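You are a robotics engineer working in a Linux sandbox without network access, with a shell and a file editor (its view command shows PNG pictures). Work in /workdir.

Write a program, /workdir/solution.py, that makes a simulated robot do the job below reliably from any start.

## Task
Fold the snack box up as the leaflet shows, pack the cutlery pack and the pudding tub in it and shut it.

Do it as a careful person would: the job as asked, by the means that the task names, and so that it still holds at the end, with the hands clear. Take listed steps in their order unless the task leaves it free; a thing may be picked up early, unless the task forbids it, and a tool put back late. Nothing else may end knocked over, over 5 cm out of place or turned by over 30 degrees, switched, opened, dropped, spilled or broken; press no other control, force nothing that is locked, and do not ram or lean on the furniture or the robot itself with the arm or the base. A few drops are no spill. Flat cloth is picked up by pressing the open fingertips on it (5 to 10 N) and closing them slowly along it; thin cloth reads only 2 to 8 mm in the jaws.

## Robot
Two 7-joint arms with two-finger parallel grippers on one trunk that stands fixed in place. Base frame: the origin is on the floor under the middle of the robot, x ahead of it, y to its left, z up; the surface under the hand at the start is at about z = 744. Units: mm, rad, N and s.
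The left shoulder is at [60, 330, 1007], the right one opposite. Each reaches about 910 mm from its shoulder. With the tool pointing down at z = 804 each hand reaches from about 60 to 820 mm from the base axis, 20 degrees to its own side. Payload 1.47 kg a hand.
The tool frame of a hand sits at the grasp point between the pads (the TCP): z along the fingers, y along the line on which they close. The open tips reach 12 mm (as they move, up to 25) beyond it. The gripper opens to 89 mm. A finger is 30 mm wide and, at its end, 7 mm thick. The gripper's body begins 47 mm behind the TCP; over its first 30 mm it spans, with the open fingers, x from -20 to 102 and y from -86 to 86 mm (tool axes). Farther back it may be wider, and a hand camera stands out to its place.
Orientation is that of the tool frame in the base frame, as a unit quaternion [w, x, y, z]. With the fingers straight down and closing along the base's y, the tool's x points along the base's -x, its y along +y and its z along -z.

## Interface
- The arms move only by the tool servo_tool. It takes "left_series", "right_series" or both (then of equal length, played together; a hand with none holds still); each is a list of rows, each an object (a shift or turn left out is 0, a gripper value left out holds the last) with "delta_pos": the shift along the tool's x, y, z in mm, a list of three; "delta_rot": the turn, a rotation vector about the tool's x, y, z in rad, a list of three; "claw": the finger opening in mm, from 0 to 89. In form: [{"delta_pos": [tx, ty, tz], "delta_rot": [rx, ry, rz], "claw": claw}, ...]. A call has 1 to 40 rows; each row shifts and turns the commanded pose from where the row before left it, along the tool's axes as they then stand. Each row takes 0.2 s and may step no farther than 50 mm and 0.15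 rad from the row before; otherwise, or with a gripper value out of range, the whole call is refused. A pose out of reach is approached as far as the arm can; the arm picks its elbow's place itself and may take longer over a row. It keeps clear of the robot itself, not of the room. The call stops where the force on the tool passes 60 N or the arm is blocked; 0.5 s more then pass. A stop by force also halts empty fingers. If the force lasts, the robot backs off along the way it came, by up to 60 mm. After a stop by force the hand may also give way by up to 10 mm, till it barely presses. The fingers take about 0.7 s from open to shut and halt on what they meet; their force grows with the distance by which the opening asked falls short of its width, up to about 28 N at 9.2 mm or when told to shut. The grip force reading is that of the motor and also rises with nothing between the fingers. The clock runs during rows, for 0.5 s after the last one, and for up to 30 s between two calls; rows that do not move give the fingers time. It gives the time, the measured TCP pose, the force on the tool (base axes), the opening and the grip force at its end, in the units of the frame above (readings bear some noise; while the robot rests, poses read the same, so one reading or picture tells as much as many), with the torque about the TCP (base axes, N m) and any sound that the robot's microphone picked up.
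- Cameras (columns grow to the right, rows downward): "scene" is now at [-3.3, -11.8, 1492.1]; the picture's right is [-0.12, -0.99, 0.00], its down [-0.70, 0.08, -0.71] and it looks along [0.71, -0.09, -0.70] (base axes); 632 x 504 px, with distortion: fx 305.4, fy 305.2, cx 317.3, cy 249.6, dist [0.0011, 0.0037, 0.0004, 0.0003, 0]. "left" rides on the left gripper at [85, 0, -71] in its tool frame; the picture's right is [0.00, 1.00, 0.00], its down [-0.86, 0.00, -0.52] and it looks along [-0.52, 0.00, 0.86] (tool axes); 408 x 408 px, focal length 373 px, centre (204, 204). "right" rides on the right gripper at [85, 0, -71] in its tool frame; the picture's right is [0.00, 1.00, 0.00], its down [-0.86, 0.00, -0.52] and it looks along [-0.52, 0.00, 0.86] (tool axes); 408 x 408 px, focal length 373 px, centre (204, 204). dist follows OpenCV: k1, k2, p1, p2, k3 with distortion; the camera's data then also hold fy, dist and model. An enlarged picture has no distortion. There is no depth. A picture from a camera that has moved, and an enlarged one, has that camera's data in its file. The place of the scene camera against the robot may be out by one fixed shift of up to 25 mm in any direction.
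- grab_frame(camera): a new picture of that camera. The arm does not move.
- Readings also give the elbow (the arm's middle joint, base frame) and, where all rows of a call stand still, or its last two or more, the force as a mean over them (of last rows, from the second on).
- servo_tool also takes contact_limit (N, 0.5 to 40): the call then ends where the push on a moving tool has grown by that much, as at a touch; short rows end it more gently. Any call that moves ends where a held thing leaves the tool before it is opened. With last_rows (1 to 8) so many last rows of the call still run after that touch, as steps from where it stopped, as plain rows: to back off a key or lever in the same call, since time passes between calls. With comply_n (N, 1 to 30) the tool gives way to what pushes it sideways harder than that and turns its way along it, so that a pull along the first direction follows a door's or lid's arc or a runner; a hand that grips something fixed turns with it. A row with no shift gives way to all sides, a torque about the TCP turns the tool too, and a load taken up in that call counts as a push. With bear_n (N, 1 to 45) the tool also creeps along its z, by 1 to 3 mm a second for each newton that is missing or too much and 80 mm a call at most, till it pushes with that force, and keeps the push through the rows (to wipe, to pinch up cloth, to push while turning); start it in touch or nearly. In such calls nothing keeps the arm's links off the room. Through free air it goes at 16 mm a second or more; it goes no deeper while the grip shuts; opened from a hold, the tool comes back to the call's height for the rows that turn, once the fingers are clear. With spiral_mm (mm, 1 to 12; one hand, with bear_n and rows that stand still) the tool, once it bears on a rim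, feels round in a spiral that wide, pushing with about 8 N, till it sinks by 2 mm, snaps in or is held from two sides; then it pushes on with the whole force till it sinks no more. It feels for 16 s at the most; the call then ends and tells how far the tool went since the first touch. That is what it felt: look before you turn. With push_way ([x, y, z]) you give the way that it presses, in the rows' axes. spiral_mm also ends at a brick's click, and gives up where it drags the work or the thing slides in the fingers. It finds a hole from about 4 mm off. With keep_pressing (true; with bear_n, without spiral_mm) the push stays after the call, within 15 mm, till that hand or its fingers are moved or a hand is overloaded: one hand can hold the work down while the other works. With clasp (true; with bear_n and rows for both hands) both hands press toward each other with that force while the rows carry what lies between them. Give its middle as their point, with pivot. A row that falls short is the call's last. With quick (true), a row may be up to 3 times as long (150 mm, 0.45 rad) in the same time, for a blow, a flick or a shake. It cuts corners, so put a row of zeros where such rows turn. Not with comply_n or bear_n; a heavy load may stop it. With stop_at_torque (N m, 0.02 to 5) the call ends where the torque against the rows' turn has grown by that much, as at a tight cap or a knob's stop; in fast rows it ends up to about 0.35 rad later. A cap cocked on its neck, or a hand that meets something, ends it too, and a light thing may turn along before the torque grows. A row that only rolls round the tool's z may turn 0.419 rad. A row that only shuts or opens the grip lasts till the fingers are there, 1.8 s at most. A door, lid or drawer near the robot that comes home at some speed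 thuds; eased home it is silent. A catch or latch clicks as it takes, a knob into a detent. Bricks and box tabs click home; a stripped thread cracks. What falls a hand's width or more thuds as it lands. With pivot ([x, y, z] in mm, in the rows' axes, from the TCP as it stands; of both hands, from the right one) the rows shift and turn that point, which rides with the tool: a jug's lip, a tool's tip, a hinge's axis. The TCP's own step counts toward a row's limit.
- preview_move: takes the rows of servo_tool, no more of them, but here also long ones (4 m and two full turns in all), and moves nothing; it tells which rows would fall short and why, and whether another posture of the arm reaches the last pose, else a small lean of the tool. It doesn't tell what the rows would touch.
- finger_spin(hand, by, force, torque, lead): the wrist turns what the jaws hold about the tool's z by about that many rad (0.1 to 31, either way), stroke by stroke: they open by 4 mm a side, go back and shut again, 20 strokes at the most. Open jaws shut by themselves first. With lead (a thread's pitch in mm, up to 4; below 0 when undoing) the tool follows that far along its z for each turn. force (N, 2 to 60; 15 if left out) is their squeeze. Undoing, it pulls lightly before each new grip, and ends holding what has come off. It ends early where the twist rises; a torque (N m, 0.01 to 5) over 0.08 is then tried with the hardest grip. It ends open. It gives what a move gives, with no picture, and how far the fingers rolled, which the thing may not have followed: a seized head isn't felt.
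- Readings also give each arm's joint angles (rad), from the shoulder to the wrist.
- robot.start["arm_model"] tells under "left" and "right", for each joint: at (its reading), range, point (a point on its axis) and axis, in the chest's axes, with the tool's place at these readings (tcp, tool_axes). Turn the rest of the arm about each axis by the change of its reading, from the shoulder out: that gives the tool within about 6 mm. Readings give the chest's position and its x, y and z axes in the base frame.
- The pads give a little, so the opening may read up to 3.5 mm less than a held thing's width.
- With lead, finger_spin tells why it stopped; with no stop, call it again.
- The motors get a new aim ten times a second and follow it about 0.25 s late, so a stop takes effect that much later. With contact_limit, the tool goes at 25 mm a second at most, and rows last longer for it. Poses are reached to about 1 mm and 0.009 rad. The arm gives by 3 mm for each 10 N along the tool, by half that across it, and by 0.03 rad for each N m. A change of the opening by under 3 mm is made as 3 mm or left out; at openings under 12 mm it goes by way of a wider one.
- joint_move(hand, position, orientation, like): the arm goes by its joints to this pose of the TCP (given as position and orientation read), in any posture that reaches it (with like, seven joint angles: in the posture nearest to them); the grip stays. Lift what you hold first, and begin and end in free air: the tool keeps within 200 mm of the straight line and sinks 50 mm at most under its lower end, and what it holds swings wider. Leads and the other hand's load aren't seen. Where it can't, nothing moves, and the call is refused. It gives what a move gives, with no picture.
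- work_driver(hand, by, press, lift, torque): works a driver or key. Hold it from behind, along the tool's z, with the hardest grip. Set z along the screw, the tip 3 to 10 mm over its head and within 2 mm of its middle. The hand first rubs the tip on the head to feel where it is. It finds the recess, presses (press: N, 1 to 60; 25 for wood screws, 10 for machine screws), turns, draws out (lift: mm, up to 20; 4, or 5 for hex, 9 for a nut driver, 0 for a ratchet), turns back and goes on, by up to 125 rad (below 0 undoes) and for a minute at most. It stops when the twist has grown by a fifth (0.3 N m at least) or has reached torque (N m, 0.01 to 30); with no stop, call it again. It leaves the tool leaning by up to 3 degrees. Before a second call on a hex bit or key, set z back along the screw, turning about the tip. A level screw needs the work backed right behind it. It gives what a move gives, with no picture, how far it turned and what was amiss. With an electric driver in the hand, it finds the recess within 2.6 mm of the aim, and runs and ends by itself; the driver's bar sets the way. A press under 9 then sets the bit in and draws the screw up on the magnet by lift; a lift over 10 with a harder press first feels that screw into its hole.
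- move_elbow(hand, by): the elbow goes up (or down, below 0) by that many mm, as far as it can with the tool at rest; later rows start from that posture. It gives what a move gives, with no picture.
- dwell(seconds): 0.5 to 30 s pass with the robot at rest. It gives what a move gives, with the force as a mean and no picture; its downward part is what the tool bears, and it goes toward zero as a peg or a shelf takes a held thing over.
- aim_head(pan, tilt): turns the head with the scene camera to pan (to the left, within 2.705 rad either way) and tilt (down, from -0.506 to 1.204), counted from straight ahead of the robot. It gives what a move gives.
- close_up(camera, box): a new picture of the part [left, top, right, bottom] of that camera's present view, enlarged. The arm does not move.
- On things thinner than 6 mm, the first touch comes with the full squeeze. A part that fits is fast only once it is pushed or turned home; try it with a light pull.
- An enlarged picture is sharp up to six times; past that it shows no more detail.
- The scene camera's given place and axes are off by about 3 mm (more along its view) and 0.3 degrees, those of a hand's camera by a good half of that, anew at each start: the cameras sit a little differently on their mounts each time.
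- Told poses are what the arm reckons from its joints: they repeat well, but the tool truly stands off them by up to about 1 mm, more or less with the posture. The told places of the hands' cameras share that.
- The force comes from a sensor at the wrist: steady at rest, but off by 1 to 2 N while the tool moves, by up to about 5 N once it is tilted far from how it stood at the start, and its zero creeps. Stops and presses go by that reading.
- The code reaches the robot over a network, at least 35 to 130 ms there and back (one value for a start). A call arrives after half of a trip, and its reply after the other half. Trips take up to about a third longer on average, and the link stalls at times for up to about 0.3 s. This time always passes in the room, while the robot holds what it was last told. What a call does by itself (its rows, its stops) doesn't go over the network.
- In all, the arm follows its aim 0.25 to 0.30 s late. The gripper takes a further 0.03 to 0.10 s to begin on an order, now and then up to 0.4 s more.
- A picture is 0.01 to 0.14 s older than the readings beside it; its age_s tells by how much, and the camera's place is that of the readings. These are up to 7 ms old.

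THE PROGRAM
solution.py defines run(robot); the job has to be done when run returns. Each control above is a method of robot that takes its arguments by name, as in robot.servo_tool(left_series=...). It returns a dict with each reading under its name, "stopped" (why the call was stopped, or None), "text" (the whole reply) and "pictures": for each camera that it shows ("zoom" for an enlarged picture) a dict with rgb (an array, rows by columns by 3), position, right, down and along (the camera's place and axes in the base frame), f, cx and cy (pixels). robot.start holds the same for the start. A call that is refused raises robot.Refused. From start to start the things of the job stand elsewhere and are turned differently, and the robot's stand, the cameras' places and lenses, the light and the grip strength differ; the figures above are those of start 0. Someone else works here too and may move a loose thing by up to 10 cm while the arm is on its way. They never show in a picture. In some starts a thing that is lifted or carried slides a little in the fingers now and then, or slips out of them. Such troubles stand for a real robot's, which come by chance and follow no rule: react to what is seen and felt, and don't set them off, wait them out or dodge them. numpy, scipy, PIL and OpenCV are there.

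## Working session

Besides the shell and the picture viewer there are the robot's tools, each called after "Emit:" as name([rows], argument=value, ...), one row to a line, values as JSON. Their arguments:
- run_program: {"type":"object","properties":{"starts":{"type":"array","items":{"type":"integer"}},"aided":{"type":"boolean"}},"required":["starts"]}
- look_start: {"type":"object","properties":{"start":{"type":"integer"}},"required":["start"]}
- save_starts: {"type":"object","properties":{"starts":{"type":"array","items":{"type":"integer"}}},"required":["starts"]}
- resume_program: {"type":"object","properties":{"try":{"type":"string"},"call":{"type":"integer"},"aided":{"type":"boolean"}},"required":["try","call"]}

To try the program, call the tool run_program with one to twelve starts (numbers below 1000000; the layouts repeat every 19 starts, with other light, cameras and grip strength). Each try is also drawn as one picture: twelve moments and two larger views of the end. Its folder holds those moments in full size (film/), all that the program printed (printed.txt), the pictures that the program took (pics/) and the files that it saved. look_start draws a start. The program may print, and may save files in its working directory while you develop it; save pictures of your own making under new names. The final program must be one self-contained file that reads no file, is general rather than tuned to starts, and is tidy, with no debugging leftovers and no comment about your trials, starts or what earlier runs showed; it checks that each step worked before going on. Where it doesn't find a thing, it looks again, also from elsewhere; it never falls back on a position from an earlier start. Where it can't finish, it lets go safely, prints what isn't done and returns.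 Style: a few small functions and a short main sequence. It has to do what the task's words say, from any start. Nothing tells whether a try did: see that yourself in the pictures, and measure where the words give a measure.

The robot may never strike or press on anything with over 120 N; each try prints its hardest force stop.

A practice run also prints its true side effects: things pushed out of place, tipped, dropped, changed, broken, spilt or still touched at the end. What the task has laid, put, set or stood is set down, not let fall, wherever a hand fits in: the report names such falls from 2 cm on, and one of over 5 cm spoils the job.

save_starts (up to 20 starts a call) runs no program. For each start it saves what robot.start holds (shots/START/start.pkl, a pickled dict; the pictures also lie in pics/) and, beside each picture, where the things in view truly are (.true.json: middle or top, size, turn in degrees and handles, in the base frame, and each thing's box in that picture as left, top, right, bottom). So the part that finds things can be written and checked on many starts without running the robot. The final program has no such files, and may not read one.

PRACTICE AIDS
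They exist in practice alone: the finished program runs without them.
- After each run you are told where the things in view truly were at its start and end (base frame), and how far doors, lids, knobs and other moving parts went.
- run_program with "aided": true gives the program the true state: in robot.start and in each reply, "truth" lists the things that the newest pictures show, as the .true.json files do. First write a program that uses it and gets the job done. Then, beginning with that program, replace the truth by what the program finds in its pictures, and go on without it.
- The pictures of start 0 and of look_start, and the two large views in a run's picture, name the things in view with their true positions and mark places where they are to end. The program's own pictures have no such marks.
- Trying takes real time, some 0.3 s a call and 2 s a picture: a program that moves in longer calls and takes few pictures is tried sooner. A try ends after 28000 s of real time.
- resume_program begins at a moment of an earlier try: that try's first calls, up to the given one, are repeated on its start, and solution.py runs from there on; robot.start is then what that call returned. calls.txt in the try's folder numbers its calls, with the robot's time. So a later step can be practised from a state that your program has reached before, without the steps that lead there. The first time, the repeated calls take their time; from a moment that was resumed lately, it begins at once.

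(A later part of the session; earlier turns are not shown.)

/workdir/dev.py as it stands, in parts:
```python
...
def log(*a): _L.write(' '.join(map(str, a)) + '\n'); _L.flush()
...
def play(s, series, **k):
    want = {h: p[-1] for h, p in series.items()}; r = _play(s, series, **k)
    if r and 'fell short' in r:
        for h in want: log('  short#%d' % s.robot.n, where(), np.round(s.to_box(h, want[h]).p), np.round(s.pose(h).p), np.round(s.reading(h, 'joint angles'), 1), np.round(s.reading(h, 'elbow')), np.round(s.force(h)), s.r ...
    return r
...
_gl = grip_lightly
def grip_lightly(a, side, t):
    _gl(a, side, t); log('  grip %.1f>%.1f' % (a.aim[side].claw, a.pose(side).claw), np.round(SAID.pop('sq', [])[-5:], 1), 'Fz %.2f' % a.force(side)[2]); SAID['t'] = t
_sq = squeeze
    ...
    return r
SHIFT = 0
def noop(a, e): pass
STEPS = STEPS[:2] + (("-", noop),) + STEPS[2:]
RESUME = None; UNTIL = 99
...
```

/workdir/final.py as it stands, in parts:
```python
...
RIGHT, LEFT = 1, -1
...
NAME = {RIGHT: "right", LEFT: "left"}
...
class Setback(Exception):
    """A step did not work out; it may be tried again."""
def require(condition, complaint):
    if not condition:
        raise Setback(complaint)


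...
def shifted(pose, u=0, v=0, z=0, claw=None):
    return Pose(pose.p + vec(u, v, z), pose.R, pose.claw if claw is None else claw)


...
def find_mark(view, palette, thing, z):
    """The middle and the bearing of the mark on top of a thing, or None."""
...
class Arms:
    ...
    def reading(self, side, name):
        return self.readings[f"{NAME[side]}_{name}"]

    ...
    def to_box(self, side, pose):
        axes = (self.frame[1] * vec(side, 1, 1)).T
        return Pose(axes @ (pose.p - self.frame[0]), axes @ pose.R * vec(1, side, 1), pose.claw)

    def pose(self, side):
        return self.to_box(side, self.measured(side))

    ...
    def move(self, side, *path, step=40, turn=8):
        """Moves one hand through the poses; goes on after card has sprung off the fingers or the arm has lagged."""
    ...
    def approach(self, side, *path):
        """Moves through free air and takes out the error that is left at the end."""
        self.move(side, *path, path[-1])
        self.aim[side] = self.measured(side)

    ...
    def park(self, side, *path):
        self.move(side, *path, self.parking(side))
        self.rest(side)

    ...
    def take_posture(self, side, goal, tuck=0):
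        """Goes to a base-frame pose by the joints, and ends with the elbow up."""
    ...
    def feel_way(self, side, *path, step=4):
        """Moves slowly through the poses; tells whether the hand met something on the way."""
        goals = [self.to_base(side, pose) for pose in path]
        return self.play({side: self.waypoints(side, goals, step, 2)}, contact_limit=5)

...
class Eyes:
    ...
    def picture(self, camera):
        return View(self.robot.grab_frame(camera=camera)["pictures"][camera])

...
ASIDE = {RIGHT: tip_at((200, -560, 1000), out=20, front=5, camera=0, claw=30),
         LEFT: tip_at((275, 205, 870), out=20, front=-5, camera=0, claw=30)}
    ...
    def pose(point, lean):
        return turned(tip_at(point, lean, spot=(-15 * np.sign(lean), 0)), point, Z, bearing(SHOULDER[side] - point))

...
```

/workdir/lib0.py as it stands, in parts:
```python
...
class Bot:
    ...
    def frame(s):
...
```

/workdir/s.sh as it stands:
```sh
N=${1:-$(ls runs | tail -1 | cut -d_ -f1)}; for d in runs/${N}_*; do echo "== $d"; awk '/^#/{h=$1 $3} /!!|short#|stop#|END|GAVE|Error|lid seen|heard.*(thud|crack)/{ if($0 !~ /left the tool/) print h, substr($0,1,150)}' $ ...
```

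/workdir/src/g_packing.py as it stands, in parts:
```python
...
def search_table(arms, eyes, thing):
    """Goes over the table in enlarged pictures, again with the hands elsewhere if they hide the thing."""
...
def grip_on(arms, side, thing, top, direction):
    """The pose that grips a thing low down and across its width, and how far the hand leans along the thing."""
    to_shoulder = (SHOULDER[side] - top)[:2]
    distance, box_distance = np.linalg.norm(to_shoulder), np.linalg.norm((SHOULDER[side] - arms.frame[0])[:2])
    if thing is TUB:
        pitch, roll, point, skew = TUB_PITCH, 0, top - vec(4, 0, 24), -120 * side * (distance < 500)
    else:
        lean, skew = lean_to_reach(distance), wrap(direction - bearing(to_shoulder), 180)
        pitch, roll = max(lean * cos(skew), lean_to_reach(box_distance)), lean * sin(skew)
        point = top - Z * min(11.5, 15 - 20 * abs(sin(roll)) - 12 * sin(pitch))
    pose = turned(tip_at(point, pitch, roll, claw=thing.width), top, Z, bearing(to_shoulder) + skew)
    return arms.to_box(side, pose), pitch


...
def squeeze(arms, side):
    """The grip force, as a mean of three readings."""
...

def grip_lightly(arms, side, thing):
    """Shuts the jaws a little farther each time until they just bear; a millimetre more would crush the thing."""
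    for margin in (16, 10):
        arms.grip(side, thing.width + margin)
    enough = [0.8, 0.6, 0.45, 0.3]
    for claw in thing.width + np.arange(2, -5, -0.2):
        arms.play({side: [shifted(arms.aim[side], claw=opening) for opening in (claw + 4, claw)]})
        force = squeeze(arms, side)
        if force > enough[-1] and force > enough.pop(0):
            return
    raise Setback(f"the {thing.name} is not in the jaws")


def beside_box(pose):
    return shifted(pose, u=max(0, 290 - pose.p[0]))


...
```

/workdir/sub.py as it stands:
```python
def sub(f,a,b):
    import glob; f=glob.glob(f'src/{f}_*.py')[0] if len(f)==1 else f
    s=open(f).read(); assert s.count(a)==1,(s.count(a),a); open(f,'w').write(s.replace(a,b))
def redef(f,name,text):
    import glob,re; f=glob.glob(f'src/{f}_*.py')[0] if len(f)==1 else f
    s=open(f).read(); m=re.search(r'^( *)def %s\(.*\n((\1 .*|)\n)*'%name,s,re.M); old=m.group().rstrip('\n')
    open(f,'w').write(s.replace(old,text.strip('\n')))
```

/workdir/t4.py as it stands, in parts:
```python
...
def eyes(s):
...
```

Emit:
run_program(starts=[212,218,52,42,210], aided=true)

```text
start 212: the program ran to its end; ended at 1108 s after 527 calls; force stops 0; side effects: none; picture: runs/145_start212/film.png
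truly, at the start (base frame, mm): snack box middle [547.0, -224.0, 734.0], turned -104.0 degrees; cutlery pack middle [583.0, 107.0, 750.0], turned -34.0 degrees; snack box inside top [551.0, -225.0, 735.0], turned -104.0 degrees; pudding tub middle [720.0, 110.0, 759.0], turned -122.0 degrees; snack box right front ear middle [432.0, -324.0, 734.0], turned to -0.0 degrees (shut 90.0, open 0.0); snack box right outer wall middle [516.0, -352.0, 734.0], turned to -0.0 degrees (shut 90.0, open 0.0); snack box right wall top middle [508.0, -385.0, 734.0], turned to -0.0 degrees (shut 90.0, open 0.0); snack box front wall middle [461.0, -203.0, 734.0], turned to 0.0 degrees (shut 90.0, open 0.0); snack box right inner wall middle [500.0, -416.0, 734.0], turned to 0.0 degrees (shut 90.0, open 0.0); white kitchen board middle [634.0, 123.0, 737.0], turned -122.0 degrees; snack box left front ear middle [492.0, -82.0, 734.0], turned to -0.0 degrees (shut 90.0, open 0.0); snack box left inner wall middle [595.0, -32.0, 734.0], turned to 0.0 degrees (shut 90.0, open 0.0); snack box left wall top middle [587.0, -64.0, 734.0], turned to 0.0 degrees (shut 90.0, open 0.0); snack box right back ear middle [603.0, -366.0, 734.0], turned to 0.0 degrees (shut 90.0, open 0.0); snack box left outer wall middle [579.0, -96.0, 734.0], turned to -0.0 degrees (shut 90.0, open 0.0); snack box back wall middle [634.0, -245.0, 734.0], turned to -0.0 degrees (shut 90.0, open 0.0)
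truly, at the end (base frame, mm): snack box middle [503.0, -203.0, 734.0], turned -98.0 degrees; cutlery pack middle [537.0, -206.0, 744.0], turned -96.0 degrees; pudding tub middle [495.0, -201.0, 753.0], turned -111.0 degrees; white kitchen board middle [634.0, 123.0, 737.0], turned -122.0 degrees; snack box left wall top middle [517.0, -105.0, 797.0], turned to 88.8 degrees (shut 90.0, open 0.0); snack box right wall top middle [488.0, -301.0, 797.0], turned to 88.8 degrees (shut 90.0, open 0.0); snack box left outer wall middle [517.0, -103.0, 766.0], turned to 89.6 degrees (shut 90.0, open 0.0); snack box right outer wall middle [488.0, -303.0, 766.0], turned to 89.6 degrees (shut 90.0, open 0.0); snack box left inner wall middle [516.0, -108.0, 766.0], turned to 90.5 degrees (shut 90.0, open 0.0); snack box left lid wing middle [515.0, -113.0, 771.0], turned to 94.6 degrees (shut 90.0, open 0.0); snack box right inner wall middle [489.0, -298.0, 766.0], turned to 90.5 degrees (shut 90.0, open 0.0); snack box right lid wing middle [489.0, -292.0, 771.0], turned to 94.9 degrees (shut 90.0, open 0.0); snack box lid middle [503.0, -203.0, 794.0], turned to 91.0 degrees (shut 90.0, open 0.0); snack box front wall middle [444.0, -194.0, 765.0], turned to 89.4 degrees (shut 90.0, open 0.0); snack box tuck flap middle [446.0, -195.0, 764.0], turned to 88.6 degrees (shut 90.0, open 0.0); snack box back wall middle [560.0, -211.0, 766.0], turned to 91.0 degrees (shut 90.0, open 0.0)
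truly, parts that move: snack box right front ear turns from 90 (shut) to 0 (open) degrees: -0 at the start, -7.4 to 157.6 on the way, 89.5 at the end; snack box right outer wall turns from 90 (shut) to 0 (open) degrees: -0 at the start, -0 to 90.5 on the way, 89.6 at the end; snack box right wall top turns from 90 (shut) to 0 (open) degrees: -0 at the start, -0 to 103.2 on the way, 88.8 at the end; snack box front wall turns from 90 (shut) to 0 (open) degrees: 0 at the start, 0 to 141.5 on the way, 89.4 at the end; snack box right inner wall turns from 90 (shut) to 0 (open) degrees: 0 at the start, 0 to 94.4 on the way, 90.5 at the end; snack box left front ear turns from 90 (shut) to 0 (open) degrees: -0 at the start, -7.4 to 162 on the way, 89.5 at the end; snack box left inner wall turns from 90 (shut) to 0 (open) degrees: 0 at the start, -0.3 to 106.6 on the way, 90.5 at the end; snack box left wall top turns from 90 (shut) to 0 (open) degrees: 0 at the start, -0.3 to 103.1 on the way, 88.8 at the end

start 218: the program ran to its end; ended at 1161 s after 574 calls; force stops 0; side effects: none; picture: runs/145_start218/film.png
truly, at the start (base frame, mm): snack box middle [439.0, -170.0, 742.0], turned -31.0 degrees; cutlery pack middle [537.0, 278.0, 758.0], turned 154.0 degrees; snack box inside top [441.0, -166.0, 743.0], turned -31.0 degrees; pudding tub middle [401.0, 256.0, 767.0], turned 66.0 degrees; snack box right inner wall middle [609.0, -271.0, 742.0], turned to 0.0 degrees (shut 90.0, open 0.0); snack box right wall top middle [581.0, -254.0, 742.0], turned to -0.0 degrees (shut 90.0, open 0.0); snack box right outer wall middle [553.0, -237.0, 742.0], turned to -0.0 degrees (shut 90.0, open 0.0); snack box right front ear middle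 [501.0, -309.0, 742.0], turned to -0.0 degrees (shut 90.0, open 0.0); snack box right back ear middle [591.0, -158.0, 742.0], turned to 0.0 degrees (shut 90.0, open 0.0); snack box front wall middle [393.0, -247.0, 742.0], turned to 0.0 degrees (shut 90.0, open 0.0); white kitchen board middle [489.0, 255.0, 745.0], turned 66.0 degrees; snack box back wall middle [485.0, -93.0, 742.0], turned to -0.0 degrees (shut 90.0, open 0.0); snack box right lid wing middle [630.0, -75.0, 742.0], turned to 0.0 degrees (shut 90.0, open 0.0); snack box left lid wing middle [431.0, 44.0, 742.0], turned to 0.0 degrees (shut 90.0, open 0.0); snack box tuck flap middle [574.0, 56.0, 742.0], turned to -0.0 degrees (shut 90.0, open 0.0); snack box lid middle [530.0, -17.0, 742.0], turned to 0.0 degrees (shut 90.0, open 0.0)
truly, at the end (base frame, mm): snack box middle [516.0, -178.0, 742.0], turned -101.0 degrees; cutlery pack middle [554.0, -182.0, 752.0], turned 81.0 degrees; pudding tub middle [512.0, -176.0, 761.0], turned -52.0 degrees; snack box right wall top middle [498.0, -275.0, 804.0], turned to 88.5 degrees (shut 90.0, open 0.0); snack box left wall top middle [534.0, -81.0, 804.0], turned to 88.3 degrees (shut 90.0, open 0.0); white kitchen board middle [489.0, 255.0, 745.0], turned 66.0 degrees; snack box right outer wall middle [497.0, -277.0, 773.0], turned to 89.6 degrees (shut 90.0, open 0.0); snack box left outer wall middle [534.0, -79.0, 773.0], turned to 89.6 degrees (shut 90.0, open 0.0); snack box right lid wing middle [498.0, -268.0, 779.0], turned to 93.2 degrees (shut 90.0, open 0.0); snack box right inner wall middle [498.0, -272.0, 774.0], turned to 90.8 degrees (shut 90.0, open 0.0); snack box left inner wall middle [533.0, -84.0, 774.0], turned to 91.0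 degrees (shut 90.0, open 0.0); snack box left lid wing middle [532.0, -89.0, 779.0], turned to 95.8 degrees (shut 90.0, open 0.0); snack box lid middle [516.0, -178.0, 802.0], turned to 91.0 degrees (shut 90.0, open 0.0); snack box front wall middle [458.0, -167.0, 773.0], turned to 89.4 degrees (shut 90.0, open 0.0); snack box tuck flap middle [460.0, -168.0, 772.0], turned to 88.5 degrees (shut 90.0, open 0.0); leaflet middle [842.0, -14.0, 874.0], turned -86.0 degrees
truly, parts that move: snack box right inner wall turns from 90 (shut) to 0 (open) degrees: 0 at the start, 0 to 106.1 on the way, 90.8 at the end; snack box right wall top turns from 90 (shut) to 0 (open) degrees: -0 at the start, -0.1 to 102.5 on the way, 88.5 at the end; snack box right outer wall turns from 90 (shut) to 0 (open) degrees: -0 at the start, -0 to 90.7 on the way, 89.6 at the end; snack box right front ear turns from 90 (shut) to 0 (open) degrees: -0 at the start, -19.6 to 159.6 on the way, 90 at the end; snack box right back ear turns from 90 (shut) to 0 (open) degrees: 0 at the start, -1.3 to 155.8 on the way, 90 at the end; snack box front wall turns from 90 (shut) to 0 (open) degrees: 0 at the start, 0 to 146.3 on the way, 89.4 at the end; snack box back wall turns from 90 (shut) to 0 (open) degrees: -0 at the start, -0 to 93.2 on the way, 91 at the end; snack box right lid wing turns from 90 (shut) to 0 (open) degrees: 0 at the start, -1.6 to 162.2 on the way, 93.2 at the end
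Trying to raise the back wall: the right hand fell short.

start 52: the program ran to its end; ended at 1132 s after 531 calls; force stops 0; side effects: none; picture: runs/145_start52/film.png
truly, at the start (base frame, mm): snack box middle [593.0, -206.0, 749.0], turned -66.0 degrees; cutlery pack middle [722.0, 286.0, 764.0], turned 115.0 degrees; snack box inside top [597.0, -204.0, 750.0], turned -66.0 degrees; pudding tub middle [603.0, 354.0, 774.0], turned 27.0 degrees; snack box left front ear middle [462.0, -128.0, 749.0], turned to -0.0 degrees (shut 90.0, open 0.0); snack box front wall middle [511.0, -242.0, 749.0], turned to 0.0 degrees (shut 90.0, open 0.0); snack box left outer wall middle [539.0, -85.0, 749.0], turned to -0.0 degrees (shut 90.0, open 0.0); snack box left wall top middle [525.0, -55.0, 749.0], turned to 0.0 degrees (shut 90.0, open 0.0); snack box left inner wall middle [512.0, -25.0, 749.0], turned to 0.0 degrees (shut 90.0, open 0.0); snack box left back ear middle [622.0, -56.0, 749.0], turned to 0.0 degrees (shut 90.0, open 0.0); snack box right front ear middle [564.0, -355.0, 749.0], turned to -0.0 degrees (shut 90.0, open 0.0); snack box back wall middle [675.0, -169.0, 749.0], turned to -0.0 degrees (shut 90.0, open 0.0); white kitchen board middle [671.0, 299.0, 752.0], turned 27.0 degrees; snack box right outer wall middle [647.0, -326.0, 749.0], turned to -0.0 degrees (shut 90.0, open 0.0); snack box right wall top middle [661.0, -356.0, 749.0], turned to -0.0 degrees (shut 90.0, open 0.0); snack box left lid wing middle [709.0, -26.0, 749.0], turned to 0.0 degrees (shut 90.0, open 0.0)
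truly, at the end (base frame, mm): snack box middle [565.0, -160.0, 749.0], turned -97.0 degrees; cutlery pack middle [600.0, -163.0, 758.0], turned 85.0 degrees; pudding tub middle [554.0, -159.0, 768.0], turned 18.0 degrees; snack box left wall top middle [578.0, -62.0, 811.0], turned to 88.6 degrees (shut 90.0, open 0.0); snack box right wall top middle [552.0, -257.0, 811.0], turned to 89.0 degrees (shut 90.0, open 0.0); snack box left outer wall middle [578.0, -59.0, 780.0], turned to 89.6 degrees (shut 90.0, open 0.0); snack box right outer wall middle [552.0, -260.0, 780.0], turned to 89.6 degrees (shut 90.0, open 0.0); snack box left inner wall middle [577.0, -64.0, 781.0], turned to 90.7 degrees (shut 90.0, open 0.0); snack box left lid wing middle [576.0, -70.0, 786.0], turned to 95.2 degrees (shut 90.0, open 0.0); snack box right inner wall middle [552.0, -255.0, 781.0], turned to 90.3 degrees (shut 90.0, open 0.0); snack box right lid wing middle [553.0, -250.0, 786.0], turned to 93.8 degrees (shut 90.0, open 0.0); white kitchen board middle [671.0, 299.0, 752.0], turned 27.0 degrees; snack box lid middle [565.0, -160.0, 809.0], turned to 91.0 degrees (shut 90.0, open 0.0); snack box front wall middle [507.0, -152.0, 780.0], turned to 89.4 degrees (shut 90.0, open 0.0); snack box tuck flap middle [509.0, -152.0, 779.0], turned to 88.6 degrees (shut 90.0, open 0.0); snack box back wall middle [622.0, -167.0, 780.0], turned to 91.0 degrees (shut 90.0, open 0.0)
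truly, parts that move: snack box left front ear turns from 90 (shut) to 0 (open) degrees: -0 at the start, -6.5 to 158.9 on the way, 89.5 at the end; snack box front wall turns from 90 (shut) to 0 (open) degrees: 0 at the start, 0 to 141 on the way, 89.4 at the end; snack box left outer wall turns from 90 (shut) to 0 (open) degrees: -0 at the start, -2 to 90.5 on the way, 89.6 at the end; snack box left wall top turns from 90 (shut) to 0 (open) degrees: 0 at the start, -0.3 to 103.5 on the way, 88.6 at the end; snack box left inner wall turns from 90 (shut) to 0 (open) degrees: 0 at the start, -0.2 to 106.3 on the way, 90.7 at the end; snack box left back ear turns from 90 (shut) to 0 (open) degrees: 0 at the start, -10.9 to 158.9 on the way, 89.5 at the end; snack box right front ear turns from 90 (shut) to 0 (open) degrees: -0 at the start, -6.5 to 153.3 on the way, 89.5 at the end; snack box back wall turns from 90 (shut) to 0 (open) degrees: -0 at the start, -0 to 93.9 on the way, 91 at the end

start 42: the program ran to its end; ended at 1198 s after 600 calls; force stops 0; side effects: none; picture: runs/145_start42/film.png
truly, at the start (base frame, mm): snack box middle [521.0, -176.0, 735.0], turned -95.0 degrees; cutlery pack middle [557.0, 112.0, 750.0], turned -25.0 degrees; snack box inside top [525.0, -177.0, 736.0], turned -95.0 degrees; pudding tub middle [692.0, 136.0, 760.0], turned -113.0 degrees; snack box right wall top middle [505.0, -341.0, 735.0], turned to 0.0 degrees (shut 90.0, open 0.0); snack box right outer wall middle [508.0, -308.0, 735.0], turned to -0.0 degrees (shut 90.0, open 0.0); snack box right inner wall middle [502.0, -373.0, 735.0], turned to 0.0 degrees (shut 90.0, open 0.0); snack box right back ear middle [596.0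, -308.0, 735.0], turned to 0.0 degrees (shut 90.0, open 0.0); snack box right front ear middle [421.0, -292.0, 735.0], turned to -0.0 degrees (shut 90.0, open 0.0); white kitchen board middle [605.0, 135.0, 738.0], turned -113.0 degrees; snack box left inner wall middle [539.0, 21.0, 735.0], turned to 0.0 degrees (shut 90.0, open 0.0); snack box right lid wing middle [688.0, -309.0, 735.0], turned to 0.0 degrees (shut 90.0, open 0.0); snack box back wall middle [610.0, -185.0, 735.0], turned to -0.0 degrees (shut 90.0, open 0.0); snack box left wall top middle [536.0, -12.0, 735.0], turned to 0.0 degrees (shut 90.0, open 0.0); snack box left front ear middle [445.0, -44.0, 735.0], turned to -0.0 degrees (shut 90.0, open 0.0); snack box front wall middle [432.0, -168.0, 735.0], turned to 0.0 degrees (shut 90.0, open 0.0)
truly, at the end (base frame, mm): snack box middle [492.0, -205.0, 735.0], turned -96.0 degrees; cutlery pack middle [527.0, -210.0, 744.0], turned -94.0 degrees; pudding tub middle [486.0, -206.0, 754.0], turned -107.0 degrees; white kitchen board middle [605.0, 135.0, 738.0], turned -113.0 degrees; snack box left wall top middle [502.0, -107.0, 797.0], turned to 88.6 degrees (shut 90.0, open 0.0); snack box right wall top middle [481.0, -303.0, 797.0], turned to 88.8 degrees (shut 90.0, open 0.0); snack box left outer wall middle [502.0, -104.0, 766.0], turned to 89.6 degrees (shut 90.0, open 0.0); snack box right outer wall middle [481.0, -305.0, 766.0], turned to 89.6 degrees (shut 90.0, open 0.0); snack box left inner wall middle [502.0, -110.0, 767.0], turned to 90.7 degrees (shut 90.0, open 0.0); snack box left lid wing middle [500.0, -115.0, 772.0], turned to 95.9 degrees (shut 90.0, open 0.0); snack box right inner wall middle [482.0, -300.0,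 767.0], turned to 90.5 degrees (shut 90.0, open 0.0); snack box right lid wing middle [482.0, -295.0, 772.0], turned to 95.0 degrees (shut 90.0, open 0.0); snack box lid middle [492.0, -205.0, 795.0], turned to 91.0 degrees (shut 90.0, open 0.0); snack box front wall middle [433.0, -199.0, 766.0], turned to 89.4 degrees (shut 90.0, open 0.0); snack box tuck flap middle [435.0, -199.0, 765.0], turned to 88.6 degrees (shut 90.0, open 0.0); snack box back wall middle [549.0, -211.0, 766.0], turned to 91.0 degrees (shut 90.0, open 0.0)
truly, parts that move: snack box right wall top turns from 90 (shut) to 0 (open) degrees: 0 at the start, 0 to 103.4 on the way, 88.8 at the end; snack box right outer wall turns from 90 (shut) to 0 (open) degrees: -0 at the start, -0 to 90.5 on the way, 89.6 at the end; snack box right inner wall turns from 90 (shut) to 0 (open) degrees: 0 at the start, 0 to 106.9 on the way, 90.5 at the end; snack box right back ear turns from 90 (shut) to 0 (open) degrees: 0 at the start, -1.3 to 152.3 on the way, 89.5 at the end; snack box right front ear turns from 90 (shut) to 0 (open) degrees: -0 at the start, -0 to 159 on the way, 89.6 at the end; snack box left inner wall turns from 90 (shut) to 0 (open) degrees: 0 at the start, -0.2 to 106.8 on the way, 90.7 at the end; snack box right lid wing turns from 90 (shut) to 0 (open) degrees: 0 at the start, -0.3 to 160 on the way, 95 at the end; snack box back wall turns from 90 (shut) to 0 (open) degrees: -0 at the start, -0 to 93.7 on the way, 91 at the end
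Trying to pack the pudding tub: the pudding tub slipped out.

start 210: the program ran to its end; ended at 1079 s after 522 calls; force stops 0; side effects: none; picture: runs/145_start210/film.png
truly, at the start (base frame, mm): snack box middle [440.0, -171.0, 742.0], turned -68.0 degrees; cutlery pack middle [669.0, 250.0, 757.0], turned -121.0 degrees; snack box inside top [443.0, -169.0, 743.0], turned -68.0 degrees; pudding tub middle [679.0, 113.0, 767.0], turned 151.0 degrees; snack box right front ear middle [404.0, -319.0, 742.0], turned to -0.0 degrees (shut 90.0, open 0.0); snack box right outer wall middle [488.0, -294.0, 742.0], turned to -0.0 degrees (shut 90.0, open 0.0); snack box front wall middle [357.0, -204.0, 742.0], turned to 0.0 degrees (shut 90.0, open 0.0); snack box right wall top middle [501.0, -324.0, 742.0], turned to -0.0 degrees (shut 90.0, open 0.0); snack box left inner wall middle [366.0, 13.0, 742.0], turned to -0.0 degrees (shut 90.0, open 0.0); snack box left lid wing middle [564.0, 3.0, 742.0], turned to 0.0 degrees (shut 90.0, open 0.0); white kitchen board middle [687.0, 200.0, 745.0], turned 151.0 degrees; snack box left back ear middle [475.0, -23.0, 742.0], turned to 0.0 degrees (shut 90.0, open 0.0); snack box right inner wall middle [513.0, -355.0, 742.0], turned to 0.0 degrees (shut 90.0, open 0.0); snack box left wall top middle [379.0, -17.0, 742.0], turned to -0.0 degrees (shut 90.0, open 0.0); snack box right back ear middle [567.0, -254.0, 742.0], turned to 0.0 degrees (shut 90.0, open 0.0); snack box back wall middle [523.0, -138.0, 742.0], turned to -0.0 degrees (shut 90.0, open 0.0)
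truly, at the end (base frame, mm): snack box middle [508.0, -175.0, 742.0], turned -99.0 degrees; cutlery pack middle [545.0, -180.0, 751.0], turned 83.0 degrees; pudding tub middle [502.0, -174.0, 761.0], turned 161.0 degrees; snack box right wall top middle [492.0, -272.0, 804.0], turned to 89.1 degrees (shut 90.0, open 0.0); snack box left wall top middle [524.0, -77.0, 804.0], turned to 88.7 degrees (shut 90.0, open 0.0); snack box right outer wall middle [492.0, -275.0, 773.0], turned to 89.6 degrees (shut 90.0, open 0.0); snack box left outer wall middle [524.0, -75.0, 773.0], turned to 89.6 degrees (shut 90.0, open 0.0); snack box right inner wall middle [493.0, -269.0, 774.0], turned to 90.3 degrees (shut 90.0, open 0.0); snack box right lid wing middle [493.0, -264.0, 779.0], turned to 94.7 degrees (shut 90.0, open 0.0); snack box left inner wall middle [523.0, -80.0, 774.0], turned to 90.6 degrees (shut 90.0, open 0.0); snack box left lid wing middle [522.0, -86.0, 779.0], turned to 95.4 degrees (shut 90.0, open 0.0); white kitchen board middle [687.0, 200.0, 745.0], turned 151.0 degrees; snack box lid middle [508.0, -175.0, 802.0], turned to 91.0 degrees (shut 90.0, open 0.0); snack box front wall middle [450.0, -165.0, 773.0], turned to 89.4 degrees (shut 90.0, open 0.0); snack box tuck flap middle [452.0, -166.0, 772.0], turned to 88.6 degrees (shut 90.0, open 0.0); snack box back wall middle [565.0, -184.0, 773.0], turned to 91.0 degrees (shut 90.0, open 0.0)
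truly, parts that move: snack box right front ear turns from 90 (shut) to 0 (open) degrees: -0 at the start, -12.8 to 161.6 on the way, 90 at the end; snack box right outer wall turns from 90 (shut) to 0 (open) degrees: -0 at the start, -0 to 90.6 on the way, 89.6 at the end; snack box front wall turns from 90 (shut) to 0 (open) degrees: 0 at the start, 0 to 144.2 on the way, 89.4 at the end; snack box right wall top turns from 90 (shut) to 0 (open) degrees: -0 at the start, -0.4 to 101.6 on the way, 89.1 at the end; snack box left inner wall turns from 90 (shut) to 0 (open) degrees: -0 at the start, -0.2 to 107 on the way, 90.6 at the end; snack box left lid wing turns from 90 (shut) to 0 (open) degrees: 0 at the start, -0.1 to 160 on the way, 95.4 at the end; snack box left back ear turns from 90 (shut) to 0 (open) degrees: 0 at the start, -11.8 to 159.8 on the way, 89.9 at the end; snack box right inner wall turns from 90 (shut) to 0 (open) degrees: 0 at the start, -0.3 to 95.6 on the way, 90.3 at the end
```

```bash
cd /workdir; sh s.sh; for d in runs/145_*; do echo "== $d"; grep 'down \|grip \|squeeze\|in box' $d/log.txt | tr '\n' ';' | tr -s ' '; echo; done
```

```text
== runs/145_start210
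#477[18]   lid seen 90 91.0
#477[18] END #522 t=1079 fold_front_wall+15=217 fold_wing+9=229 pack+17=241
== runs/145_start212
#482[18]   lid seen 90 91.0
#482[18] END #527 t=1108 get_ready+4=73 tow+3=73 take_front_wall+2=73
== runs/145_start218
#119[6]   short#136 fold_back_wall+15 [  95. -102.   87.] [ 95. -87. 110.] [ 0.5 -1.1 -1.9  3.2 -0.   0.5 -3.1] [-150. -508. 1121.] [2. 4. 2.] t: 272.4
#119[6]   short#137 fold_back_wall+15 [  95. -102.   87.] [ 95. -89. 109.] [ 0.5 -1.1 -1.9  3.2 -0.   0.5 -3.1] [-150. -507. 1121.] [2. 5. 2.] t: 273.2
#119[6]   short#138 fold_back_wall+15 [  95. -102.   87.] [ 95. -89. 109.] [ 0.5 -1.1 -1.9  3.2 -0.   0.5 -3.1] [-150. -507. 1121.] [2. 5. 2.] t: 274.0
#119[6] !! the right hand fell short.
#119[6]   short#161 fold_back_wall+17 [ 95.  52. 184.] [ 96.  78. 182.] [ 1.4 -0.9 -1.6  2.4  0.3  0.8 -1.8] [  62. -575. 1176.] [0. 1. 1.] t: 343.4
#531[18]   lid seen 90 91.0
#531[18] END #574 t=1161 calibrate+4=83 calibrate+6=83 clear_view+2=83
== runs/145_start42
#372[14] !! the pudding tub slipped out.
#556[18]   lid seen 102.0 91.0
#556[18] END #600 t=1198 fold_wing+9=118 fold_wing+12=144 feel_table+4=146
== runs/145_start52
#485[18]   lid seen 90 91.0
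#485[18] END #531 t=1132 calibrate+4=85 calibrate+6=85 clear_view+2=85
== runs/145_start210
 in box None [-446. 87. 16.] -21; grip 31.8>31.9 [0.1 0. 0.1 0.1 1.1] Fz 0.10; squeeze 0.93 Fz 0.10 at [ 0. 0. -23.]; in box [ 2. -12.] [ 1. -10. 10.] 0; in box [ 1. 36.] [-1. 37. 10.] 2; in box None [-313. 119. 26.] 71; grip 54.2>54.3 [0.4 0.3 0.4 0.2 0.6] Fz 0.80; squeeze 0.33 Fz 0.00 at [ 0. 7. -14.]; in box [ 1. -10.] [ 0. -7. 20.] 80;
== runs/145_start212
 in box None [-319. 32. 16.] 65; grip 31.8>32.0 [0. 0. 0. 0. 1.3] Fz -0.20; squeeze 1.47 Fz -0.60 at [ 1. 0. -22.]; in box [ 1. -12.] [ 1. -11. 10.] 0; in box [-0. 34.] [-1. 35. 10.] 2; in box None [-343. 167. 25.] -23; grip 54.0>54.1 [0.2 0.1 0.3 0.2 0.6] Fz -1.20; squeeze 0.73 Fz -2.90 at [ -0. 5. -15.]; in box [ -0. -11.] [ 0. -7. 19.] -13;
== runs/145_start218
 in box None [-453. -50. 16.] 74; grip 31.8>32.0 [0.1 0.1 0. 0.1 1. ] Fz 0.40; squeeze 0.97 Fz 0.20 at [ -1. 0. -22.]; in box [ -0. -12.] [ -1. -11. 10.] 1; in box [-2. 35.] [-2. 36. 10.] 3; in box None [-404. -192. 25.] -13; grip 55.2>54.8 [0.3 0. 0.1 0. 0.9] Fz 0.40; squeeze 0.43 Fz -0.50 at [ -0. 7. -14.]; in box [-1. -8.] [-1. -4. 19.] 49;
== runs/145_start42
 in box None [-324. 17. 16.] 74; grip 31.6>31.5 [0.1 0. 0.1 0.1 1.3] Fz -0.60; squeeze 1.60 Fz -0.80 at [ 1. -0. -22.]; in box [ 1. -14.] [ 1. -11. 10.] 0; in box [ 1. 31.] [ 0. 34. 10.] 1; in box None [-366. 153. 26.] -15; grip 55.0>54.8 [0.1 0. 0.3 0. 0.9] Fz -0.80; squeeze 0.03 Fz -0.80 at [-96. 217. -52.]; squeeze 0.10 Fz -0.80 at [-96. 217. -52.]; in box None [-366. 153. 26.] -20; grip 53.8>54.0 [0.1 0.1 0.6 0.1 1.4] Fz -0.90; squeeze 1.13 Fz -1.50 at [ 1. 10. -16.]; in box [ 1. -11.] [ 1. -5. 20.] -11;
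== runs/145_start52
 in box None [-461. 104. 15.] 33; grip 31.6>31.6 [0.1 0.7 0.1 0. 1.7] Fz 0.80; squeeze 1.77 Fz 0.30 at [ 0. -1. -23.]; in box [ 2. -13.] [ -0. -12. 9.] 0; in box [ 0. 34.] [-1. 34. 9.] 3; grip 54.8>54.9 [0. 0. 0.4 0.2 1.3] Fz 1.10; squeeze 0.90 Fz -0.10 at [ 0. 6. -16.]; in box [ 1. -15.] [ -0. -12. 19.] -65;
```

```bash
cd /workdir && cat > n1.txt <<'E'
def grip_lightly(arms, side, thing):
    """Shuts the jaws again and again, by a hair more once they touch: a millimetre more would crush the thing."""
    arms.grip(side, thing.width + 12)
    claw, forces = thing.width + 2, []
    while claw > thing.width - 5:
        arms.play({side: [shifted(arms.aim[side], claw=opening) for opening in (claw + 4.5, claw)]})
        forces.append(arms.reading(side, "grasp_force"))
        if forces[-1] > 0.7 and squeeze(arms, side) > 1:
            return
        claw -= 0.025 if max(forces[-3:]) > 0.3 else 0.2
    raise Setback(f"the {thing.name} is not in the jaws")
E
cat > n2.txt <<'E'
def look_down(arms, eyes, side, thing, found, height):
    """Measures a thing with the hand's camera from that high over it; None if it is not there."""
    grip, _ = grip_on(arms, side, thing, *found)
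    arms.approach(side, shifted(grip, z=height))
    return find_mark(eyes.picture(NAME[side]), eyes.palette, thing, found[0][2])


def home_in(arms, eyes, side, thing, found):
    """Measures a thing from above, and once more if it no longer lies there when the hand has come down."""
    found = look_down(arms, eyes, side, thing, found, 170)
    require(found, f"the {thing.name} is not under the hand")
    close = look_down(arms, eyes, side, thing, found, 48)
    if not close or np.linalg.norm(close[0] - found[0]) > 6:
        found = look_down(arms, eyes, side, thing, found, 170)
        require(found, f"the {thing.name} has gone from under the hand")
    return found


def pick_up(arms, eyes, thing):
    """Finds a thing and grips it; gives the hand and its lean."""
    found = search_table(arms, eyes, thing)
    side = RIGHT if (found[0] - arms.frame[0]) @ arms.frame[1][:, 0] > 0 else LEFT
    grip, _ = grip_on(arms, side, thing, *found)
    arms.take_posture(-side, ASIDE[-side])
    arms.park(side)
    arms.move(side, beside_box(shifted(grip, z=170)))
    grip, pitch = grip_on(arms, side, thing, *home_in(arms, eyes, side, thing, found))
    arms.approach(side, shifted(grip, z=48), shifted(grip, z=thing.height + 8))
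    if arms.feel_way(side, grip):
        require(arms.pose(side).p[2] < grip.p[2] + 4, f"a finger landed on the {thing.name}")
        arms.move(side, shifted(arms.pose(side), z=3, claw=grip.claw))
    grip_lightly(arms, side, thing)
    return side, pitch
E
python3 - <<'E'
from sub import *
redef('g','grip_lightly',open('n1.txt').read())
redef('g','pick_up',open('n2.txt').read())
sub('g',"The pose that grips a thing low down and across its width,","The pose of the open jaws low down and across a thing,")
sub('g','return arms.to_box(side, pose), pitch','return arms.to_box(side, shifted(pose, claw=thing.width + 32)), pitch')
sub('dev.py',"    _gl(a, side, t); log('  grip %.1f>%.1f' % (a.aim[side].claw, a.pose(side).claw),","    n = a.robot.n; _gl(a, side, t); log('  grip %.2f>%.1f in %d' % (a.aim[side].claw, a.pose(side).claw, a.robot.n - n),")
sub('dev.py',"\nSHIFT = 0\n","""
_ld = look_down
def look_down(a, e, side, t, found, h):
    f = _ld(a, e, side, t, found, h); T = a.robot.T.get(t.name)
    log('  down', h, f and T and np.round(f[0][:2] - T['centre'][:2], 1), f and round(np.linalg.norm(f[0] - found[0]))); return f
SHIFT = 0
""")
E
grep -c 'look_down\|0.025' src/g_packing.py; sed -n '/^def start_back_wall/,/^def raise_side/p' src/f_tray.py | head -90; sed -n '/#1.. .*\[5\]/,/\[7\]/p' runs/145_start218/log.txt | cut -c1-160; cat runs/137_start215/printed.txt runs/136_start203/printed.txt
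```

```text
5
def start_back_wall(arms, eyes):
    """Breaks the back crease by swinging the base up while the back wall is held down."""
    if eyes.look("base")["base"] < 15:
        take_front_wall(arms, RIGHT, 6)
        arms.press(LEFT, BACK_HOLD, 9)
        swing = [turned(front_grip(6 + 0.4 * angle), (0, CREASE, 0), X, -angle) for angle in range(0, 81, 10)]
        arms.move(RIGHT, *swing, step=20)
        arms.wait(3)
        arms.move(RIGHT, *swing[:2:-1], step=20)
        arms.grip(RIGHT, 30)
        arms.park(RIGHT, drawn_back(swing[3], 80, claw=30))
        arms.lift_off(LEFT)
    require(eyes.look("base")["base"] > 15, "the back crease has sprung flat")


def under_wing(angle, outward=0):
    """The closed fingers behind the root of the right wing when the back wall stands at that angle."""
    u, front, radius = (np.interp(angle, (50, 80, 115), row)
                        for row in ((106, 103, 101), (0, -17, -8), (140, 135, 122)))
    return tip_at((u + outward, CREASE + radius * cos(angle), radius * sin(angle)), 55, front)


def lift_lid(arms):
    arms.approach(RIGHT, shifted(under_wing(9, 75), v=-20, z=90), under_wing(9, 65))
    arms.move(RIGHT, *map(under_wing, (9, 20, 35, 50, 65, 80, 95, 110, 118)), step=15)
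    arms.wait(5)
    arms.move(RIGHT, under_wing(100), under_wing(80), under_wing(62, 8), step=8)
    arms.park(RIGHT, under_wing(55, 110))


def lid_grip(angle):
    """The jaws on the lid's corner, across the right wing, when the back wall stands at that angle."""
    return turned(tip_at((79, CREASE, 160), 66, spot=(-15, 0)), (0, CREASE, CARD), X, angle - 90)


def fold_back_wall(arms, eyes):
    """Lifts the lid until the back wall stands by itself, then bends that well past upright."""
    arms.press(LEFT, spread_hold(199, 8, -33), 22)
    eyes.settle(0, "base")
    for _ in range(3):
        if eyes.box["back"] < 53:
            lift_lid(arms)
            eyes.look("back")
    angle = eyes.box["back"]
    require(angle > 45, "the back wall sank down again")
    start = shifted(lid_grip(angle), claw=64)
    arms.approach(RIGHT, swung_out(start, 90), swung_out(start, 45))
    arms.move(RIGHT, start, shifted(lid_grip(angle + 5), claw=30), step=15)
    require(0.8 < arms.grip(RIGHT, 0) < 6, "the lid is not in the jaws")
    swing = [lid_grip(step) for step in range(92, 153, 10)]
    arms.move(RIGHT, *swing, step=15)
    arms.wait(20)
    arms.move(RIGHT, *swing[::-1], step=15)
    arms.move(RIGHT, *(shifted(lid_grip(90), claw=claw) for claw in range(14, 57, 6)))
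    arms.park(RIGHT, drawn_back(lid_grip(90), 90, claw=56))
    arms.lift_off(LEFT)
    require(eyes.look("back")["back"] > 80, "the back wall does not stand")


def on_ear(end, angle):
    """A point on the front (end -1) or back (end +1) ear when that is turned in by the angle."""
    hinge = vec(EAR_CREASE, end * (CREASE + 33 * cos(82)), 33 * sin(82))
    return hinge + 42 * (cos(angle) * X + sin(angle) * vec(0, -end * sin(82), cos(82)))


BACK_EAR_PATH = [tip_at(on_ear(1, angle), out, front, camera, spot=(15, 0)) for angle, out, front, camera in (
    (-35, 60, 0, 205), (5, 60, 3, 205), (30, 56, 18, 210), (70, 46, 30, 206),
    (110, 40, 29, 192), (135, 38, 27, 183), (160, 38, 27, 180))]
FRONT_EAR_PATH = [tip_at(on_ear(-1, angle), 38, spot=(15, 0)) for angle in (-50, 10, 40, 70, 100, 125, 149)]


def turn_ears_in(arms, side):
    for path, ways_in in ((BACK_EAR_PATH, [(90, -20, 50), (35, 0, 10)]), (FRONT_EAR_PATH, [(20, 0, 55), (0, 0, 10)])):
        arms.approach(side, *(shifted(path[0], *way) for way in ways_in))
        arms.move(side, *path, step=15)
        arms.wait(10)
        arms.move(side, *path[5:2:-1], shifted(path[3], u=30, z=55), step=15)


def at_side_wall(angle, out, radius=107):
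    return tip_at((SIDE_CREASE + radius * cos(angle), -18, radius * sin(angle)), out, 20, 90)


def raise_side(arms, eyes, side):
#101 t=186 [5] break the back crease
  box 417 -175 -100.2 err 0.0 0.2 -0.2 z0.3 Rfe=0/-8 Lfe=0/-8
  box 419 -175 -100.7 err -7.7 1.4 -0.1 z-29.7 Rfe=0/-8 Lfe=0/-8
#119 t=224 [6] raise the back wall
  box 419 -175 -100.8 err -0.3 0.4 0.1 z0.3 front=84/72 back=64/63 Lfe=0/-8
  short#136 fold_back_wall+15 [  95. -102.   87.] [ 95. -87. 110.] [ 0.5 -1.1 -1.9  3.2 -0.   0.5 -3.1] [-150. -508. 1121.] [2. 4. 2.] t: 272.4
  short#137 fold_back_wall+15 [  95. -102.   87.] [ 95. -89. 109.] [ 0.5 -1.1 -1.9  3.2 -0.   0.5 -3.1] [-150. -507. 1121.] [2. 5. 2.] t: 273.2
  short#138 fold_back_wall+15 [  95. -102.   87.] [ 95. -89. 109.] [ 0.5 -1.1 -1.9  3.2 -0.   0.5 -3.1] [-150. -507. 1121.] [2. 5. 2.] t: 274.0
!! the right hand fell short.
  box 418 -175 -100.6 err -0.5 0.1 0.0 z0.3 back=76 Rfe=0/-8 Lfe=0/-8
  short#161 fold_back_wall+17 [ 95.  52. 184.] [ 96.  78. 182.] [ 1.4 -0.9 -1.6  2.4  0.3  0.8 -1.8] [  62. -575. 1176.] [0. 1. 1.] t: 343.4
  stop#166 fold_back_wall+20 stopped in row 4 (left hand): the held thing left the tool; the commanded pose is now the 
  box 420 -174 -100.9 err -0.1 0.6 -0.1 z0.3 back=82 Rfe=0/-8 Lfe=0/-8
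#171 t=362 [7] slide the blank in front of the robot
Trying to raise the back wall: the back wall does not stand.
The snack box is folded, packed and shut.
Trying to raise the front wall: the front wall was not bent far enough.
The snack box is folded, packed and shut.
```

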